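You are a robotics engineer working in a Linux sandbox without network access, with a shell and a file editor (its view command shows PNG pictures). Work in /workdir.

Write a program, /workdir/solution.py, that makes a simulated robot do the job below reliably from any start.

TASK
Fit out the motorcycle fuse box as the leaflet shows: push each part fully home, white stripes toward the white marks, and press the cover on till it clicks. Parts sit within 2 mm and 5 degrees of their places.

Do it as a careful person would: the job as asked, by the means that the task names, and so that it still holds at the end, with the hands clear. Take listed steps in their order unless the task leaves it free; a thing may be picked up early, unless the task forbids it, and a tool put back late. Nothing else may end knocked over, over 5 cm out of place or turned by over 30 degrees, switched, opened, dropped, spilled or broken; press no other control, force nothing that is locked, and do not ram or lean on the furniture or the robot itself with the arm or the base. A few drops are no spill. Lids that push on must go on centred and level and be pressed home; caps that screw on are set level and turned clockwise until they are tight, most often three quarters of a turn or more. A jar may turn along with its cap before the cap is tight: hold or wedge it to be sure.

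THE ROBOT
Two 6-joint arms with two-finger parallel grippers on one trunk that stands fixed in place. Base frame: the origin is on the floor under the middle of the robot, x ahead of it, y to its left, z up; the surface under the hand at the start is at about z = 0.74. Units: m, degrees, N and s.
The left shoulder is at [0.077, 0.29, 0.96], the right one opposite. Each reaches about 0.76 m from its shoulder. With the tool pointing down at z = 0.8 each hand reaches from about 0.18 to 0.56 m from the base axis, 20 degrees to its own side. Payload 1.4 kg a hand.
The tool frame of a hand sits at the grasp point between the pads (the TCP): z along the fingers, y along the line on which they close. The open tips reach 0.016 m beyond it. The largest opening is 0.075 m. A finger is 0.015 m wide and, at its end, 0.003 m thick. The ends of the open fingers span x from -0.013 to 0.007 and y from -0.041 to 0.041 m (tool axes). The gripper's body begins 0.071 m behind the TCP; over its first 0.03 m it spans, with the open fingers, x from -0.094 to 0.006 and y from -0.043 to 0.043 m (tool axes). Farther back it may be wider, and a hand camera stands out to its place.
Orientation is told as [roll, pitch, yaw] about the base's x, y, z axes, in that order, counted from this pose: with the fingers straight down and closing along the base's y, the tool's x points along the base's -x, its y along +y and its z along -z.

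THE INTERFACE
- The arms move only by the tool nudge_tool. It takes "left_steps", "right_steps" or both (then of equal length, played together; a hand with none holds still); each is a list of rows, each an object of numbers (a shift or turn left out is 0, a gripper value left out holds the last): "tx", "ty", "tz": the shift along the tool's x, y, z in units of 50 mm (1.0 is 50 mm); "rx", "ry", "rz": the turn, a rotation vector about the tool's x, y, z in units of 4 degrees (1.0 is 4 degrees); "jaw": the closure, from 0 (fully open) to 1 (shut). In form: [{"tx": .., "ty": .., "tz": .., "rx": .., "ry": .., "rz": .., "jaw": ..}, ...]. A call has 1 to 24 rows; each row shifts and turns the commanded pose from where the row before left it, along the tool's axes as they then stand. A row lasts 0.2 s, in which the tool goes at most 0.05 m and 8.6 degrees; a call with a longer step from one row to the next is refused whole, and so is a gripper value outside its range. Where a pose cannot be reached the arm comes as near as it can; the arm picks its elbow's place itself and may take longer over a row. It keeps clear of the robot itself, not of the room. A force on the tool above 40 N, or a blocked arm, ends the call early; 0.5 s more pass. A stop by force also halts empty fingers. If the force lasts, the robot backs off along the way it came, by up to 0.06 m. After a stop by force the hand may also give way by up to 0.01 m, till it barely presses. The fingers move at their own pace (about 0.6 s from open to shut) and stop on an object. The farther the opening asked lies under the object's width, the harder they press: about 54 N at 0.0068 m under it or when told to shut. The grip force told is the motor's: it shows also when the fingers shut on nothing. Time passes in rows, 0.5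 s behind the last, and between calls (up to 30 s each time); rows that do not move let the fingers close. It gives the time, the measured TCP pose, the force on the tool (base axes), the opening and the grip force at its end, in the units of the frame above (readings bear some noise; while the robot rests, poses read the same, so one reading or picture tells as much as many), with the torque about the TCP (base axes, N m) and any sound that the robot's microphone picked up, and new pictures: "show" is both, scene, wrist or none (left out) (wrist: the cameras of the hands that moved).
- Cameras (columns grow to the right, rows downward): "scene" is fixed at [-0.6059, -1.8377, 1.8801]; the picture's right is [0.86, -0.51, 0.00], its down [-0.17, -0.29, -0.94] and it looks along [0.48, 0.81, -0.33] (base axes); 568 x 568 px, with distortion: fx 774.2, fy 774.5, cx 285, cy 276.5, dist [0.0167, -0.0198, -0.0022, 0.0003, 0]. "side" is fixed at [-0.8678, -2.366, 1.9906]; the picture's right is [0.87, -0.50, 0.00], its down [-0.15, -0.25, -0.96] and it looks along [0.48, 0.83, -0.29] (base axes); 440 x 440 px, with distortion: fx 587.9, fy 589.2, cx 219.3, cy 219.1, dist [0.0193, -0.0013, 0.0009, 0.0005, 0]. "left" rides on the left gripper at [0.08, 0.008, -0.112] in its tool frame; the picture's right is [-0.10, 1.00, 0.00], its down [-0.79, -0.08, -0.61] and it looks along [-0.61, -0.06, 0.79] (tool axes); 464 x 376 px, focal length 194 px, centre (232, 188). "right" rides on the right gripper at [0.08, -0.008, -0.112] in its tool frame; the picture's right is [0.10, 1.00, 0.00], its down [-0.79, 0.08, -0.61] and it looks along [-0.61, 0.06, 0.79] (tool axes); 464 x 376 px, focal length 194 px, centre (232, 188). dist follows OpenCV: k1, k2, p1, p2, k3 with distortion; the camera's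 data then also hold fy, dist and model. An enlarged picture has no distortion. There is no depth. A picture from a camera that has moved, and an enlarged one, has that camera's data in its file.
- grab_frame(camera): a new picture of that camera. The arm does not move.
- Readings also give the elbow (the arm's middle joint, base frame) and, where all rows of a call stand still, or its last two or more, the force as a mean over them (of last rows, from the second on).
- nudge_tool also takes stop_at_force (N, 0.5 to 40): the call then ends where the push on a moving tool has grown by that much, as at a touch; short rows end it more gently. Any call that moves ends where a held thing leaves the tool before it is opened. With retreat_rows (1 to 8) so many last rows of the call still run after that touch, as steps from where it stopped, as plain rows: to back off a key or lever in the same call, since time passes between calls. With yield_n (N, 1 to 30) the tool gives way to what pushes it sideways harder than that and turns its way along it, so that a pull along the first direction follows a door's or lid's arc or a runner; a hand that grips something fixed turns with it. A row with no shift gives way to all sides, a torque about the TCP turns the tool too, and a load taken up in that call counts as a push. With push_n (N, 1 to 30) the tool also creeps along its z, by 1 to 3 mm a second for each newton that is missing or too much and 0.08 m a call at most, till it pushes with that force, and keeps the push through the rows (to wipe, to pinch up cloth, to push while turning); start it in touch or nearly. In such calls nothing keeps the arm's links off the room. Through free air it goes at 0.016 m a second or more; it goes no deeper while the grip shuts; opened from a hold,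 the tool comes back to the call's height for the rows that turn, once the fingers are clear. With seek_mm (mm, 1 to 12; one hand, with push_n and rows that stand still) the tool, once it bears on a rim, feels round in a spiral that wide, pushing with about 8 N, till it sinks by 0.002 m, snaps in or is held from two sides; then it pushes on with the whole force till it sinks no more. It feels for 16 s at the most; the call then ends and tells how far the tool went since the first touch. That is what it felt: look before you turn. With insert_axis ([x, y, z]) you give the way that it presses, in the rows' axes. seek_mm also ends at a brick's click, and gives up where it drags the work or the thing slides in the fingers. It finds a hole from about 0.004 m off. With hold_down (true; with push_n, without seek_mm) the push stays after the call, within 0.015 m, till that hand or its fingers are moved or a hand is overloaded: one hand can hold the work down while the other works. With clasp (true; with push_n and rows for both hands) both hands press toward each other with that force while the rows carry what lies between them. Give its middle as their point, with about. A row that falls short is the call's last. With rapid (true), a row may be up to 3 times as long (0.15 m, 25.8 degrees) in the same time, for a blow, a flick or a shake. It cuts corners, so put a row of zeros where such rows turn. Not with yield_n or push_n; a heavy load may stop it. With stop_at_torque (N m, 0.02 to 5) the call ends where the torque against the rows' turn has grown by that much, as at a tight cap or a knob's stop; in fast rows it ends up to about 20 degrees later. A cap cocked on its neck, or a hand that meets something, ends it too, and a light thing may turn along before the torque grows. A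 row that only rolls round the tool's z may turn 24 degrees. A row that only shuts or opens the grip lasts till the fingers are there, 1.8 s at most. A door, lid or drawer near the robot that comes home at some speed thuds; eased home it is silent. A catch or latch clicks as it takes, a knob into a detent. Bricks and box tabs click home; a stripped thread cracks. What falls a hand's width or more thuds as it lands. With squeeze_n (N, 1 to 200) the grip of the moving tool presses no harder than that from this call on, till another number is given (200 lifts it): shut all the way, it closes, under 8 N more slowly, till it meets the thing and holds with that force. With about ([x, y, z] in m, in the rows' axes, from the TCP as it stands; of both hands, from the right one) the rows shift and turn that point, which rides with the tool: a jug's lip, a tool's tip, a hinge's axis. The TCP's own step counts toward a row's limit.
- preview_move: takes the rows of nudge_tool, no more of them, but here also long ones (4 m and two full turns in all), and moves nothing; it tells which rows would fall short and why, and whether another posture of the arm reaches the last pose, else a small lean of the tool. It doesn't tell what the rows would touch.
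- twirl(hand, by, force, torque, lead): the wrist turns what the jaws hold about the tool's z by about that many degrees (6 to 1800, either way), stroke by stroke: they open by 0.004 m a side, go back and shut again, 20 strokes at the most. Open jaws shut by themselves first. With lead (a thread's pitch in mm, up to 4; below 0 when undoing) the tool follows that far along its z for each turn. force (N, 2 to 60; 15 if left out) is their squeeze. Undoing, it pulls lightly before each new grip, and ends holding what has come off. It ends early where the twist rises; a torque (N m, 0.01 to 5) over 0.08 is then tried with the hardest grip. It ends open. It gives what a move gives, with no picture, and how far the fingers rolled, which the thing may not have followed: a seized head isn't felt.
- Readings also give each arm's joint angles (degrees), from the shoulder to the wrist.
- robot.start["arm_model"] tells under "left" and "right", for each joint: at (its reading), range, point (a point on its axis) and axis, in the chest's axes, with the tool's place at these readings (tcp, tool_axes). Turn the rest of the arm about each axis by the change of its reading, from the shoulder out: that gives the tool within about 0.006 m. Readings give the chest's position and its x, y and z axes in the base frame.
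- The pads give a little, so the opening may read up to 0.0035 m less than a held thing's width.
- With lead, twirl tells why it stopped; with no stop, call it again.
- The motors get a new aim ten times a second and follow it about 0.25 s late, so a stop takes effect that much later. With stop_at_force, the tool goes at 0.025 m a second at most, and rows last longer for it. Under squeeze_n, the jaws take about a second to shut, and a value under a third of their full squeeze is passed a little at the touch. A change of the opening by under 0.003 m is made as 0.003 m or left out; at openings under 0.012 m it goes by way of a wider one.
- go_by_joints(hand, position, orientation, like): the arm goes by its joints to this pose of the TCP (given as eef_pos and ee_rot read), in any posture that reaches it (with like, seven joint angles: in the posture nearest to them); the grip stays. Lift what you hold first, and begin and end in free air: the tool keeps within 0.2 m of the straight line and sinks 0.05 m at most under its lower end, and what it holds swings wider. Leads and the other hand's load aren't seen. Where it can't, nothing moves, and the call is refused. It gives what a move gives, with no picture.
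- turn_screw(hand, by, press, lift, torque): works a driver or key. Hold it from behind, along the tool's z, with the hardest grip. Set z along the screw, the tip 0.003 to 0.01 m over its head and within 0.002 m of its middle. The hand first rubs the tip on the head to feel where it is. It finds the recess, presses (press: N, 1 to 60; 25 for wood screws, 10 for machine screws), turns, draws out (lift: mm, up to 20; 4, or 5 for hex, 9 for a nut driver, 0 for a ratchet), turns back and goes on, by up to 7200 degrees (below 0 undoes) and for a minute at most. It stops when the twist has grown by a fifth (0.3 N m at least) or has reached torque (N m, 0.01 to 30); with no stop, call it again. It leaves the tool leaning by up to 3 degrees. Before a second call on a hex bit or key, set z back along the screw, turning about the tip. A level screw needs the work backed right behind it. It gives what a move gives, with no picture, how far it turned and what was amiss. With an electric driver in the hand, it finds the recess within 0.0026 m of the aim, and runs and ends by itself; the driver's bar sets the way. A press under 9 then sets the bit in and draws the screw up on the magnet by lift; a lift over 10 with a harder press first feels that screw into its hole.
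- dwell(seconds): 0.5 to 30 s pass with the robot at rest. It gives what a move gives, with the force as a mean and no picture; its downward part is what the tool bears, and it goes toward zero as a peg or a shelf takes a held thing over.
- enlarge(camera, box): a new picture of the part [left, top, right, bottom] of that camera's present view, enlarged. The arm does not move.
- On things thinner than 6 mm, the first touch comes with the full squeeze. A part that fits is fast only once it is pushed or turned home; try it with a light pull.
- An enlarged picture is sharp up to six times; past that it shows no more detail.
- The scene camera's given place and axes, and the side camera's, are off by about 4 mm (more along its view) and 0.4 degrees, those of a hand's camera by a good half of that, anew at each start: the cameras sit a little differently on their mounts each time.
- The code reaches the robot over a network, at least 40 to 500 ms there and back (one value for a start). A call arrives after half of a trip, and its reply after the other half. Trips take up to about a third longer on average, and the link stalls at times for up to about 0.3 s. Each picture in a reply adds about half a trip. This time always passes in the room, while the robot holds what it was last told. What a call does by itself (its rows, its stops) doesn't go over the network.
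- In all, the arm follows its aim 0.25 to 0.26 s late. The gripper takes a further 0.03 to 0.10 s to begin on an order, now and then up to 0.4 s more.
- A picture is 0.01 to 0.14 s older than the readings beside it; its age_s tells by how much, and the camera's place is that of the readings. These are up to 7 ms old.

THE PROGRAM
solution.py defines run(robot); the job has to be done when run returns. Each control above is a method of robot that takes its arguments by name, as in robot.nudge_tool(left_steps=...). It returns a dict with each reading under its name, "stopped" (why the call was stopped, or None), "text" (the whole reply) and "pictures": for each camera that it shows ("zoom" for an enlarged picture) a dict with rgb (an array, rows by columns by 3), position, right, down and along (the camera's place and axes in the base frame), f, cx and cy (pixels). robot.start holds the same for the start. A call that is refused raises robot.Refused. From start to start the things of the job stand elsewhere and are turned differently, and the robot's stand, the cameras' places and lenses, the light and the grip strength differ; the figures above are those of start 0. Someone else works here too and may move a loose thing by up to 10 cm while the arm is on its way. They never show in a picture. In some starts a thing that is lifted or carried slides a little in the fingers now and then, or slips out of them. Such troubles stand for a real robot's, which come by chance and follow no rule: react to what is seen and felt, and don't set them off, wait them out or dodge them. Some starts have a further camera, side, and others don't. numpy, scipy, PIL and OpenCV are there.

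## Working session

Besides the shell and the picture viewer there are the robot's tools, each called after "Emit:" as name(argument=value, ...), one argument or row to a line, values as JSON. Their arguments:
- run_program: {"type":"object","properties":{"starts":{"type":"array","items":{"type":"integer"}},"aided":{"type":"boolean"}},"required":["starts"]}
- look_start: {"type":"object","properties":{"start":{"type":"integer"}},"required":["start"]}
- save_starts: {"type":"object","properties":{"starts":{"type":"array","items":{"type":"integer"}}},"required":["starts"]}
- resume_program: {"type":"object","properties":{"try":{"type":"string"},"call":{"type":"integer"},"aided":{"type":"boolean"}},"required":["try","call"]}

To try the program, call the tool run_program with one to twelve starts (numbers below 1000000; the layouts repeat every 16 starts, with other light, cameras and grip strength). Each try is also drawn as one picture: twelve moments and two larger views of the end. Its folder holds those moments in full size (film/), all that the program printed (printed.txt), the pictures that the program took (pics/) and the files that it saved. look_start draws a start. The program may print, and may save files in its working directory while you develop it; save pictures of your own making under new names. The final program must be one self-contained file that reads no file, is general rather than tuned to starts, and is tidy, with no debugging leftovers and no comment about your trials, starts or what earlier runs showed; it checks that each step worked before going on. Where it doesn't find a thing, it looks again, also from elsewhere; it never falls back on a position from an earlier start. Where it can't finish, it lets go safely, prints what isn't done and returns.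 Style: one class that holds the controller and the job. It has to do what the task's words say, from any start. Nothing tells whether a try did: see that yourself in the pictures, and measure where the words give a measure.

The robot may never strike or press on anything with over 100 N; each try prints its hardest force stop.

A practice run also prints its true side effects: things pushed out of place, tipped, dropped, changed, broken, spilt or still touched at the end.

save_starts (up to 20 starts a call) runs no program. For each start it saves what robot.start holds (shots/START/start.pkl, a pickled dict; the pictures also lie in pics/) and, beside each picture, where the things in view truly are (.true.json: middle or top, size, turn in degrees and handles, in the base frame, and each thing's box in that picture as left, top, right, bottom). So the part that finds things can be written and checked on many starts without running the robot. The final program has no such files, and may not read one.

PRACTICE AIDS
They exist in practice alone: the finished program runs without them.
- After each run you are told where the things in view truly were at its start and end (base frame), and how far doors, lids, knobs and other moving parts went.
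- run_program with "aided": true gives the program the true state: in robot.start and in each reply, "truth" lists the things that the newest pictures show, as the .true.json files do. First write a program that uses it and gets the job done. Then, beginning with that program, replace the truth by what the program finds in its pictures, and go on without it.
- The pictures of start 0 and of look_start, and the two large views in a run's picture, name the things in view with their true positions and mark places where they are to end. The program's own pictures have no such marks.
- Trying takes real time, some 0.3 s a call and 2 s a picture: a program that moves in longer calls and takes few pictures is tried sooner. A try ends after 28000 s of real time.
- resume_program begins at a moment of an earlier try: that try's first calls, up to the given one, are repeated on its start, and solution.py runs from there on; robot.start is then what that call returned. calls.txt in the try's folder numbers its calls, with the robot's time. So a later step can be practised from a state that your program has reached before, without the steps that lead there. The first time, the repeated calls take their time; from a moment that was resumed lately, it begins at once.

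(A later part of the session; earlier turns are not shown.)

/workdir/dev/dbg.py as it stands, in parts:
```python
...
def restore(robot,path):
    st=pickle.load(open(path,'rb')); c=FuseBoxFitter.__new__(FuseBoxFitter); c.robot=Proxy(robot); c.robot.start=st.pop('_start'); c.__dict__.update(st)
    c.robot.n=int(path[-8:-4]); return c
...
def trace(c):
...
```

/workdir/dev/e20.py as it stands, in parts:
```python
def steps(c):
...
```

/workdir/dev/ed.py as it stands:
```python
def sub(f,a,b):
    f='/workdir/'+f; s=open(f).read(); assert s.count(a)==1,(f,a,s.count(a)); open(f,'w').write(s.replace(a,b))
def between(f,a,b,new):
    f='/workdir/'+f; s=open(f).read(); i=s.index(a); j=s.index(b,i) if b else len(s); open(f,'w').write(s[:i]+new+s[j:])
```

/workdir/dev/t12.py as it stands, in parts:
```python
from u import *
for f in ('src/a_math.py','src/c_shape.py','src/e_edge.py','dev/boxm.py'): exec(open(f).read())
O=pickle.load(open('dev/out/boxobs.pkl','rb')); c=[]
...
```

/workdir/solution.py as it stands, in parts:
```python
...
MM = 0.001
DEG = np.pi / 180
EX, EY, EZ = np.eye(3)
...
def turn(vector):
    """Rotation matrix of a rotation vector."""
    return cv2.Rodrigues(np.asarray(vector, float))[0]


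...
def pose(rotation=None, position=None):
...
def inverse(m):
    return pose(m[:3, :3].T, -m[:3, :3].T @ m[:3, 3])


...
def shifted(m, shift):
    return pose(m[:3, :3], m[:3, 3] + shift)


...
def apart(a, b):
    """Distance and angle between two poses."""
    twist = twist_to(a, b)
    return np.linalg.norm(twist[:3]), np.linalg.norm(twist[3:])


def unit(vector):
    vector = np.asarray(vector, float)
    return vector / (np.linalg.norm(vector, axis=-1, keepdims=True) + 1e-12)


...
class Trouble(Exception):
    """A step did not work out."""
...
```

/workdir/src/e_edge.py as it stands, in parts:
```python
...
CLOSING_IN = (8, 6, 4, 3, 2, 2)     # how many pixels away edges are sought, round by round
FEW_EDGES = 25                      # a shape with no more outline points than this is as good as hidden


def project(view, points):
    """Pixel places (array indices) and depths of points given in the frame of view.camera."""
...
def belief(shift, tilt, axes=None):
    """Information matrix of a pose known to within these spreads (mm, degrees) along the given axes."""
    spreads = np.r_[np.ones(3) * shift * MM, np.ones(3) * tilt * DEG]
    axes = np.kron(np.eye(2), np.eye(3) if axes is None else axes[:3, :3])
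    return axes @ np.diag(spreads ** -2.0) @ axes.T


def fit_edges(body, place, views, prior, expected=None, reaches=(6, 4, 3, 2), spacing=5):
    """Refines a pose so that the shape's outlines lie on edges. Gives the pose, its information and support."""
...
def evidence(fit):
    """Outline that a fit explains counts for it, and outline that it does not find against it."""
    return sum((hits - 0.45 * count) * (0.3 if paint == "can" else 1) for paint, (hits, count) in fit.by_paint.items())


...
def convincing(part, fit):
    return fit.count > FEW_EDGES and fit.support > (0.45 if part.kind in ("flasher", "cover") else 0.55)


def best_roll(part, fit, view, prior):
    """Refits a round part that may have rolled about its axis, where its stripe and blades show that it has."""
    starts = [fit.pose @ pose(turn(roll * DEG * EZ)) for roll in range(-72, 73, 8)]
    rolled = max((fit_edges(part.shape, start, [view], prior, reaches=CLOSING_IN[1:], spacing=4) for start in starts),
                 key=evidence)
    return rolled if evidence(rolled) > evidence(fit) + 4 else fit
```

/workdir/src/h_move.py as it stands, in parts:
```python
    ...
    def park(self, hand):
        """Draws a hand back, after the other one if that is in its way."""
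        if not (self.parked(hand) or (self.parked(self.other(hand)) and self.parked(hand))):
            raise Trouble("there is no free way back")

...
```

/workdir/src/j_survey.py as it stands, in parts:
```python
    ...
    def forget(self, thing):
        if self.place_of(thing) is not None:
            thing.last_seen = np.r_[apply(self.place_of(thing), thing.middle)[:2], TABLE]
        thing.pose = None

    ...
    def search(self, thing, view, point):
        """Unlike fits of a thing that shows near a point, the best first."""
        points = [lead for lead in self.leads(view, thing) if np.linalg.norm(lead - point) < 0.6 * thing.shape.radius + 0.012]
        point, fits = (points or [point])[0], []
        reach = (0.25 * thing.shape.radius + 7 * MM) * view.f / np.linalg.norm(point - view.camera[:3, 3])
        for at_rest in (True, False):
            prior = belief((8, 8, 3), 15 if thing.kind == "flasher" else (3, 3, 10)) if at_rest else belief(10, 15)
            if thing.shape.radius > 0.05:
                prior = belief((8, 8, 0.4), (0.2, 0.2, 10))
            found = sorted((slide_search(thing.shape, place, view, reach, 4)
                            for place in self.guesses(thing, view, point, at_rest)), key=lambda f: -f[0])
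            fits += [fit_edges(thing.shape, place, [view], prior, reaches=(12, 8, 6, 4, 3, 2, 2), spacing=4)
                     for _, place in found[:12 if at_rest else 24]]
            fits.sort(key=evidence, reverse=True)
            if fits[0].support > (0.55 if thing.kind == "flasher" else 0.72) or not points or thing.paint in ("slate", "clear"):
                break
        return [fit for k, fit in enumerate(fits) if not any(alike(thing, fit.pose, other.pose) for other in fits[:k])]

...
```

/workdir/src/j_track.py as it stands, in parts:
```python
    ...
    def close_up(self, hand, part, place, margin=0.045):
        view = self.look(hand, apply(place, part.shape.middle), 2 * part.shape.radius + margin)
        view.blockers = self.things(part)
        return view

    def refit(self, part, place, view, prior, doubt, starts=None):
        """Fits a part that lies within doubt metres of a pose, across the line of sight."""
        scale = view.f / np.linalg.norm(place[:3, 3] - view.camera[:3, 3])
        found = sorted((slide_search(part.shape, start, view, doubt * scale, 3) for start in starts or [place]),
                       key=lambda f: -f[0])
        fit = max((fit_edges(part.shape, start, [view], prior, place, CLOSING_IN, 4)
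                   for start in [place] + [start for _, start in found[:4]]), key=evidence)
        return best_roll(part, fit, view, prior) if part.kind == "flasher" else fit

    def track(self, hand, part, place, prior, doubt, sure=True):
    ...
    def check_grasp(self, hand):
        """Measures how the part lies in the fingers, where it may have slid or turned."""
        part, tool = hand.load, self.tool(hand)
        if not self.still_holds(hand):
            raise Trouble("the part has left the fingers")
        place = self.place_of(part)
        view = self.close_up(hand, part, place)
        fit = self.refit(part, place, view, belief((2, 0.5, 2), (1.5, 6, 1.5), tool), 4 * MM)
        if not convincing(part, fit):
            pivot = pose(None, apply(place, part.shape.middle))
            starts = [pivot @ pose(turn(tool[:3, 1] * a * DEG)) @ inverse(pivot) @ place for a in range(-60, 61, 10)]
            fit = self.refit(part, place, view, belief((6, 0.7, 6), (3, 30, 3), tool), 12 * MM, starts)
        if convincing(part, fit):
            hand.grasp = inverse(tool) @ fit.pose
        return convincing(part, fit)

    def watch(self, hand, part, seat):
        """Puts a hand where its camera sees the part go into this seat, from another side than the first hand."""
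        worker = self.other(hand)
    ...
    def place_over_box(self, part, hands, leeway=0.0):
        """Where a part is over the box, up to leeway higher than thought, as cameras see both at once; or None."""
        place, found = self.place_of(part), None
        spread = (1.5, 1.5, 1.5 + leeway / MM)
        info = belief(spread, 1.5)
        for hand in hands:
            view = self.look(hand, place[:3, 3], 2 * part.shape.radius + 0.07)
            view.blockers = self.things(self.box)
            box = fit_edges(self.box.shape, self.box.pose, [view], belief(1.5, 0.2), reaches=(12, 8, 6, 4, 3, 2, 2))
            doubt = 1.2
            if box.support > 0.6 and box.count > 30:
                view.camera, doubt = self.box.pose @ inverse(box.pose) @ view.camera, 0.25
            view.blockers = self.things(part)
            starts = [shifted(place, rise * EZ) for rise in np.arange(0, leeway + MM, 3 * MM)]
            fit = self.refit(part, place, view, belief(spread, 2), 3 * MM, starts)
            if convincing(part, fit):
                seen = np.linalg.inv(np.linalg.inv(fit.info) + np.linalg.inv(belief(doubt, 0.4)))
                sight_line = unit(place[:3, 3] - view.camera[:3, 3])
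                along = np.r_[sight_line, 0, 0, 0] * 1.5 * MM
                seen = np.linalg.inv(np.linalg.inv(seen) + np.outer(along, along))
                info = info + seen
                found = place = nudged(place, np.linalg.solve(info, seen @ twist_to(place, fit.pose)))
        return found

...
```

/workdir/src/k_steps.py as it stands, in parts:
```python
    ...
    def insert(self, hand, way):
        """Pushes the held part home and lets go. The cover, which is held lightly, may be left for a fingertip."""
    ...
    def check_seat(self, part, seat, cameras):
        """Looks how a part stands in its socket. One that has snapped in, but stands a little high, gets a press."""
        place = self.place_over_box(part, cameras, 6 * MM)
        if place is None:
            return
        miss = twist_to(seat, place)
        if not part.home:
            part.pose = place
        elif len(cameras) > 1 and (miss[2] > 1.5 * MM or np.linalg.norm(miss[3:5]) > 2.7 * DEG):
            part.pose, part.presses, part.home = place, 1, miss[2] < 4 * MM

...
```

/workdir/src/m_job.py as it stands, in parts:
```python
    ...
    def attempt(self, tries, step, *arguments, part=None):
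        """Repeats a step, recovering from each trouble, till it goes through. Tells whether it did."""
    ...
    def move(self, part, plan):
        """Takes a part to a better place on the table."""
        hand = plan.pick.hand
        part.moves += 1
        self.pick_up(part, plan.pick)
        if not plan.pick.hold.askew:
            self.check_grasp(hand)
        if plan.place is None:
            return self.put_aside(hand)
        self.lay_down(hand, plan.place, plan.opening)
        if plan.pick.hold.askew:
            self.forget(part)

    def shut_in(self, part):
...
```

```bash
cd /workdir && python3 - <<'E'
import sys; sys.path.insert(0,'dev')
from ed import sub, between
between('src/e_edge.py','def best_roll(','    return rolled if evidence(rolled) > evidence(fit) + 4 else fit\n','''def best_roll(part, fit, view, prior):
    """Refits a part whose body looks the same when rolled, where its stripe and blades show that it is rolled."""
    rolls, margin = ROLLS.get(part.kind, ((), 0))
    fits = [fit_edges(part.shape, fit.pose @ pose(turn(roll * DEG * EZ)), [view], prior, None, CLOSING_IN[1:], 4)
            for roll in rolls]
    return max([fit] + [rolled for rolled in fits if evidence(rolled) > evidence(fit) + margin], key=evidence)
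''') if False else None
s=open('src/e_edge.py').read(); i=s.index('def best_roll(')
s=s[:i]+'''def best_roll(part, fit, view, prior):
    """Refits a part whose body looks the same when rolled, where its stripe and blades show that it is rolled."""
    rolls, margin = ROLLS.get(part.kind, ((), 0))
    fits = [fit_edges(part.shape, fit.pose @ pose(turn(roll * DEG * EZ)), [view], prior, None, CLOSING_IN[1:], 4)
            for roll in rolls]
    return max([fit] + [rolled for rolled in fits if evidence(rolled) > evidence(fit) + margin], key=evidence)
'''
s=s.replace("FEW_EDGES = 25 ","""# The rolls about its own axis, in degrees, that each part may be mistaken in, and the evidence that it takes to tell.
ROLLS = {"relay": ((90, 180, 270), 10), "module": ((180,), 10), "flasher": (range(8, 360, 8), 4)}
FEW_EDGES = 25 """) if False else s
s=s.replace("is as good as hidden\n","is as good as hidden\n# The rolls about its axis, in degrees, that leave a part's body as it was, and the evidence needed to tell them.\nROLLS = {\"relay\": ((90, 180, 270), 10), \"module\": ((180,), 10), \"flasher\": (range(-72, 73, 8), 4)}\n")
open('src/e_edge.py','w').write(s)
sub('src/j_track.py','''        fit = max((fit_edges(part.shape, start, [view], prior, place, CLOSING_IN, 4)
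                   for start in [place] + [start for _, start in found[:4]]), key=evidence)
        return best_roll(part, fit, view, prior) if part.kind == "flasher" else fit
''','''        return max((fit_edges(part.shape, start, [view], prior, place, CLOSING_IN, 4)
                    for start in [place] + [start for _, start in found[:4]]), key=evidence)
''')
sub('src/j_track.py','''        view = self.close_up(hand, part, place)
        fit = self.refit(part, place, view, belief((2, 0.5, 2), (1.5, 6, 1.5), tool), 4 * MM)
''','''        view, prior = self.close_up(hand, part, place), belief((2, 0.5, 2), (1.5, 6, 1.5), tool)
        fit = best_roll(part, self.refit(part, place, view, prior, 4 * MM), view, prior)
''')
sub('src/j_track.py','''            hand.grasp = inverse(tool) @ fit.pose
        return convincing(part, fit)
''','''            hand.grasp = inverse(tool) @ fit.pose
            if apart(place, fit.pose)[1] > 15 * DEG:
                raise Trouble("it lies turned in the fingers")
        return convincing(part, fit)
''')
sub('src/j_survey.py','''            fits.sort(key=evidence, reverse=True)
''','''            fits.append(best_roll(thing, max(fits, key=evidence), view, prior))
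            fits.sort(key=evidence, reverse=True)
''')
sub('src/m_job.py','''        if plan.pick.hold.askew:
            self.forget(part)
''','''        if plan.pick.hold.askew or part.kind == "flasher":
            self.forget(part)
''')
sub('src/k_steps.py','''        if not part.home:
            part.pose = place
''','''        if not part.home:
            part.pose, part.presses = place, part.presses if np.linalg.norm(miss[:2]) < 2.4 * MM else 0
''')
sub('src/j_track.py','''            starts = [shifted(place, rise * EZ) for rise in np.arange(0, leeway + MM, 3 * MM)]
''','''            starts = [shifted(place, rise * EZ + slide * place[:3, 1]) for rise in np.arange(0, leeway + MM, 3 * MM)
                      for slide in ((0, -5 * MM, 5 * MM) if part.kind == "cover" else (0,))]
''')
sub('src/j_track.py','''                sight_line = unit(place[:3, 3] - view.camera[:3, 3])
                along = np.r_[sight_line, 0, 0, 0] * 1.5 * MM
                seen = np.linalg.inv(np.linalg.inv(seen) + np.outer(along, along))
''','''                # Depth is seen badly, and from the hand that holds it the cover's end is much like the box's rim.
                vague = np.zeros((2, 6))
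                vague[0, :3] = 1.5 * MM * unit(place[:3, 3] - view.camera[:3, 3])
                vague[1, :3] = 5 * MM * place[:3, 1] * (part.kind == "cover" and hand.load is part)
                seen = np.linalg.inv(np.linalg.inv(seen) + vague.T @ vague)
''')
E
sed -n '/def place_over_box/,/return found/p' src/j_track.py
cat > dev/t52.py <<'E'
# replay the old program, and compare the new place_over_box on the same pictures
exec(open('/workdir/dev/st.py').read())
E
git status 2>/dev/null | head -3; grep -c "" runs/034_start116/solution.py 2>/dev/null; ls runs/034_start116 | grep -v "^d[0-9]\|state"
```

```text
    def place_over_box(self, part, hands, leeway=0.0):
        """Where a part is over the box, up to leeway higher than thought, as cameras see both at once; or None."""
        place, found = self.place_of(part), None
        spread = (1.5, 1.5, 1.5 + leeway / MM)
        info = belief(spread, 1.5)
        for hand in hands:
            view = self.look(hand, place[:3, 3], 2 * part.shape.radius + 0.07)
            view.blockers = self.things(self.box)
            box = fit_edges(self.box.shape, self.box.pose, [view], belief(1.5, 0.2), reaches=(12, 8, 6, 4, 3, 2, 2))
            doubt = 1.2
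            if box.support > 0.6 and box.count > 30:
                view.camera, doubt = self.box.pose @ inverse(box.pose) @ view.camera, 0.25
            view.blockers = self.things(part)
            starts = [shifted(place, rise * EZ + slide * place[:3, 1]) for rise in np.arange(0, leeway + MM, 3 * MM)
                      for slide in ((0, -5 * MM, 5 * MM) if part.kind == "cover" else (0,))]
            fit = self.refit(part, place, view, belief(spread, 2), 3 * MM, starts)
            if convincing(part, fit):
                seen = np.linalg.inv(np.linalg.inv(fit.info) + np.linalg.inv(belief(doubt, 0.4)))
                # Depth is seen badly, and from the hand that holds it the cover's end is much like the box's rim.
                vague = np.zeros((2, 6))
                vague[0, :3] = 1.5 * MM * unit(place[:3, 3] - view.camera[:3, 3])
                vague[1, :3] = 5 * MM * place[:3, 1] * (part.kind == "cover" and hand.load is part)
                seen = np.linalg.inv(np.linalg.inv(seen) + vague.T @ vague)
                info = info + seen
                found = place = nudged(place, np.linalg.solve(info, seen @ twist_to(place, fit.pose)))
        return found
2286
calls.txt
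film
film.png
pics
printed.txt
replies.pkl
solution.py
trace.txt
```

```bash
cd /workdir && python3 - <<'E'
import sys; sys.path.insert(0,'dev')
from ed import sub
sub('src/j_track.py','''(part.kind == "cover" and hand.load is part)''','''(part.kind == "cover" and hand.load is part and len(hands) > 1)''')
E
cat dev/e21.py dev/e22.py; cat > dev/e23.py <<'E'
def run(robot):
    c=restore(robot,'/workdir/runs/034_start116/state_1426.pkl'); trace(c); steps(c)
    p=c.parts[-1]; c.attempt(3,c.fit,p,part=p)
    for h in c.hands: c.park(h)
E
./mk dev/dbg.py dev/e20.py dev/e23.py
```

```text
def to_seat(c,p):
    while True:
        h=c.holder_of(p)
        if not h: c.fetch(p); continue
        c.check_grasp(h); hold=hold_at(p,inverse(h.grasp),h.width); way=c.seating(h,p,hold)
        if way.cost>2+2*p.handings: way=c.onward(h,p,hold)
        if way.take is None: break
        p.handings+=1; c.hand_over(h,way)
    w=c.other(h); c.park(w); c.travel(h,shifted(way.seat,(p.length+0.022)*EZ)@inverse(h.grasp)); cams=[h]+[w]*c.watch(w,p,way.seat); c.measure_over(h,way.seat,cams)
    log('>> hold',desc(hold)); return h,w,way,cams
def run(robot):
    c=restore(robot,'/workdir/runs/030_start72/state_0764.pkl'); trace(c)
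    for p in c.parts[7:10]:
        h,w,way,cams=to_seat(c,p)
        def see():
            keep=h.grasp; h.grasp=inverse(c.tool(h))@last[0]; q=c.place_over_box(p,[w],3*MM); h.grasp=keep
            if q is None: return None
            last[0]=shifted(q,-2*MM*EZ); return tw(way.seat,q)
        for k in range(3):
            c.heard.clear(); c.aim_over(h,shifted(way.seat,(p.length+2.5*MM)*EZ),cams)
            c.lower(h,c.tool(h)[2,3]+way.seat[2,3]+0.5*p.length-c.place_of(p)[2,3]); m=c.measure_over(h,way.seat,cams,3*MM); last=[c.place_of(p)]
            log('>> TRY',p.name,tw(way.seat,c.place_of(p)),c.force(h).round())
            try:
                for f in range(10,40,4):
                    c.bear(h,f); log('>>  ',f,c.force(h).round(),see(),c.heard or '')
                    if c.snapped(): break
            except Trouble as e: log('>> stop',see(),c.heard)
            for _ in range(3):
                if c.force(h)[2]>6: c.bear(h,2)
            log('>> eased',see()); c.measure_over(h,way.seat,cams,3*MM); log('>> hold',desc(hold_at(p,inverse(h.grasp),h.width)))
            if k==2: break
            c.heard.clear(); z=c.tool(h)[2,3]
            try:
                for f in range(8,40,5):
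                    c.bear(h,-f); log('>>  pull',f,c.force(h).round(),round((c.tool(h)[2,3]-z)*1000),c.heard or '')
                    if c.force(h)[2]>-f+7: break
            except Trouble as e: log('>> stop',e); break
            if not c.still_holds(h): break
            c.line(h,shifted(way.seat,0.02*EZ)@inverse(h.grasp)); c.check_grasp(h); c.measure_over(h,way.seat,cams)
        c.let_go(h,way.opening); p.pose=way.seat; p.home=True; c.lift(h)
def run(robot):
    c=restore(robot,'/workdir/runs/030_start72/state_0764.pkl'); trace(c); steps(c)
    r=robot.enlarge(camera='left',box=[0,0,100,100]); log('>>',list(r.keys()),r['text'][:300])
    for p in c.parts[7:12]:
        h,w,way,cams=to_seat(c,p); log('>> grip',c.reading[h.name+'_finger_force'])
        c.heard.clear(); c.aim_over(h,shifted(way.seat,(p.length+2.5*MM)*EZ),cams)
        c.lower(h,c.tool(h)[2,3]+way.seat[2,3]+0.5*p.length-c.place_of(p)[2,3]); m=c.measure_over(h,way.seat,cams,3*MM)
        c.push(h,14); c.let_go(h,way.opening); p.pose=way.seat; p.presses=3; c.lift(h); c.check_seat(p,way.seat,cams); log('>> stands',tw(way.seat,p.pose))
        try:
            while p.presses>1 and not p.home: c.press(p)
        except Trouble as e: log('>> trouble',e); c.recover()
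        p.pose=way.seat; p.home=True
```

Emit:
resume_program(
  try="034_start116",
  call=1426,
)

```text
start 116: the program ran to its end; ended at 2258 s after 74 calls; force stops 0; side effects: none; picture: runs/035_start116/film.png
truly, at the start (base frame, m): red blade fuse middle [0.37, 0.115, 0.742], turned 129.0 degrees; green blade fuse middle [0.472, -0.02, 0.742], turned -48.0 degrees; orange blade fuse middle [0.383, 0.0, 0.742], turned -147.0 degrees; yellow blade fuse middle [0.532, 0.103, 0.742], turned 157.0 degrees; purple blade fuse middle [0.708, 0.065, 0.742], turned 69.0 degrees; black relay middle [0.425, -0.303, 0.754], turned 0.0 degrees; black relay middle [0.573, -0.207, 0.756], turned -90.0 degrees; black relay middle [0.464, -0.368, 0.754], turned 149.0 degrees; flasher can middle [0.706, 0.151, 0.755], turned -179.0 degrees; ignition module middle [0.674, -0.249, 0.759], turned -27.0 degrees; brown diode middle [0.456, 0.329, 0.746], turned 162.0 degrees; clear fuse cover middle [0.438, -0.148, 0.752], turned 68.0 degrees; fuse holder middle [0.585, 0.21, 0.748], turned -90.0 degrees; relay holder middle [0.595, -0.35, 0.748], turned -90.0 degrees
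truly, at the end (base frame, m): red blade fuse middle [0.56, -0.005, 0.777], turned 90.0 degrees; green blade fuse middle [0.56, -0.031, 0.777], turned -90.0 degrees; blue blade fuse middle [0.56, -0.057, 0.777], turned -90.0 degrees; orange blade fuse middle [0.56, -0.083, 0.777], turned -90.0 degrees; yellow blade fuse middle [0.56, -0.109, 0.777], turned -90.0 degrees; purple blade fuse middle [0.56, -0.135, 0.777], turned 90.0 degrees; black relay middle [0.612, -0.046, 0.783], turned -91.0 degrees; black relay middle [0.612, -0.095, 0.782], turned -90.0 degrees; black relay middle [0.612, 0.005, 0.782], turned -90.0 degrees; flasher can middle [0.612, -0.145, 0.786], turned -89.0 degrees; ignition module middle [0.664, -0.031, 0.791], turned -89.0 degrees; brown diode middle [0.664, -0.12, 0.779], turned 90.0 degrees; clear fuse cover middle [0.56, -0.07, 0.779], turned -90.0 degrees; relay holder middle [0.595, -0.35, 0.748], turned -90.0 degrees
```

```bash
cd /workdir && grep -v settle runs/035_start116/trace.txt | cut -c1-130
```

```text
## call 1426 cover t=2146 cpu=1
> pick_up @1429 cover right c[1 0 0] z[0 0.1 -1] a232 p[  0 -70  16] 2.6 [450 -163 746]
  d001 track s1.00 n125 [-0.6 1.1 1 -0.2 0.3 0]
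  d002 track s1.00 n121 [0.9 0.4 0.2 0 0.1 0.1]
  d003 shut at [0.2 0.6 0 0 0.2 0.2] [-2 -1 1] 34.6
  d004 check_g s0.99 n100 [0.3 1.3 0.9 0.3 -0.4 -0.2]
> insert @1442 right c[1 0 0] z[0 0.1 -1] a271 p[  0 -71  14] 1.7 [11 68 -45 67 7 102]
  d005 place_o s0.99 n99 [0.8 1.3 1.5 0.2 -0.4 -0.1]
  d006 place_o s0.83 n168 [0.3 0 0 -0.2 -0.5 -0.2]
  over [0.2 1.5 33.7 0.2 -0.9 0]
  d007 place_o s0.97 n101 [-1.3 -4.6 -0.1 -1.1 0.2 0]
  d008 place_o s0.98 n150 [-0.2 0 -0.1 1 -0.1 0.4]
  over [-0.9 -0.4 11.8 0.4 0 -0.3]
  d009 place_o s0.98 n100 [-0.8 -4.9 -0.1 -1 0.7 -0.1]
  d010 place_o s0.99 n146 [0.1 0.3 -0.5 0.9 0.1 0.1]
  over [-0.4 -0.2 10.4 0.3 0.2 -0.4]
  d011 place_o s1.00 n98 [0.5 0.4 -4.9 -0.1 -0.2 0]
  d012 place_o s0.99 n154 [0.2 -1.1 -0.8 0.1 -0.7 0.2]
  over [0 0.4 2.9 0.9 -0.2 -0.2]
  bear 14 [-1 -1 8] [0.7 0.5 1.5 0.9 -0.2]
  bear 18 [1 0 19] [-1.1 -0.3 -3 0.7 -0.1]
  bear 22 [-3 -1 20] [-0.2 -1 -2.6 0.6 0.2]
  bear 3 [4 0 5] [0.2 -0.1 0.6 0.9 -0.1]
  d013 place_o s1.00 n99 [-0.1 1.6 2 0.1 -0.3 0]
  d014 place_o s1.00 n150 [-0.1 0.1 0 0.3 0.1 0.2]
  over [0.1 0.2 2.3 1.1 -0.2 -0.2]
  d015 place_o s1.00 n114 [0.1 0.5 2.6 0.4 -0.3 0.1]
  d016 place_o s0.94 n180 [-0.1 -0.3 -0.3 0 0 0.3]
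  over [0.1 0.3 2.2 0.2 -0.2 0.1]
> seat cover not home []
> touch_down @1483 right cover [24 60 -36 43 1 -1]
  d017 track s0.89 n211 [1.1 1.2 0.9 -0.1 0.2 -0.1]
  d018 track s0.91 n211 [-0.9 -0.1 -1.1 0 -0.4 -0.1]
  bear 14 [-2 -1 11] None
  bear 18 [-3 -2 21] None
  call 1495  ['heard: snap'] [-3 -1 23] 0.0
  bear 22 [-3 -1 23] None
  bear 5.07 [0 0 4] None
  d019 place_o s0.90 n193 [0.5 0 0.2 0.2 0.3 0.2]
  over [0.3 0 0.4 0.2 0.2 0.1]
> seat cover HOME ['heard: snap']
```

```bash
cd /workdir && ./mk dev/dbg.py dev/e20.py && python3 -c "import ast;ast.parse(open('solution.py').read())" && rm -rf runs/033_start*/pics && df -h . | tail -1
```

```text
/dev/vda        252G  5.3G   76G   7% /
```

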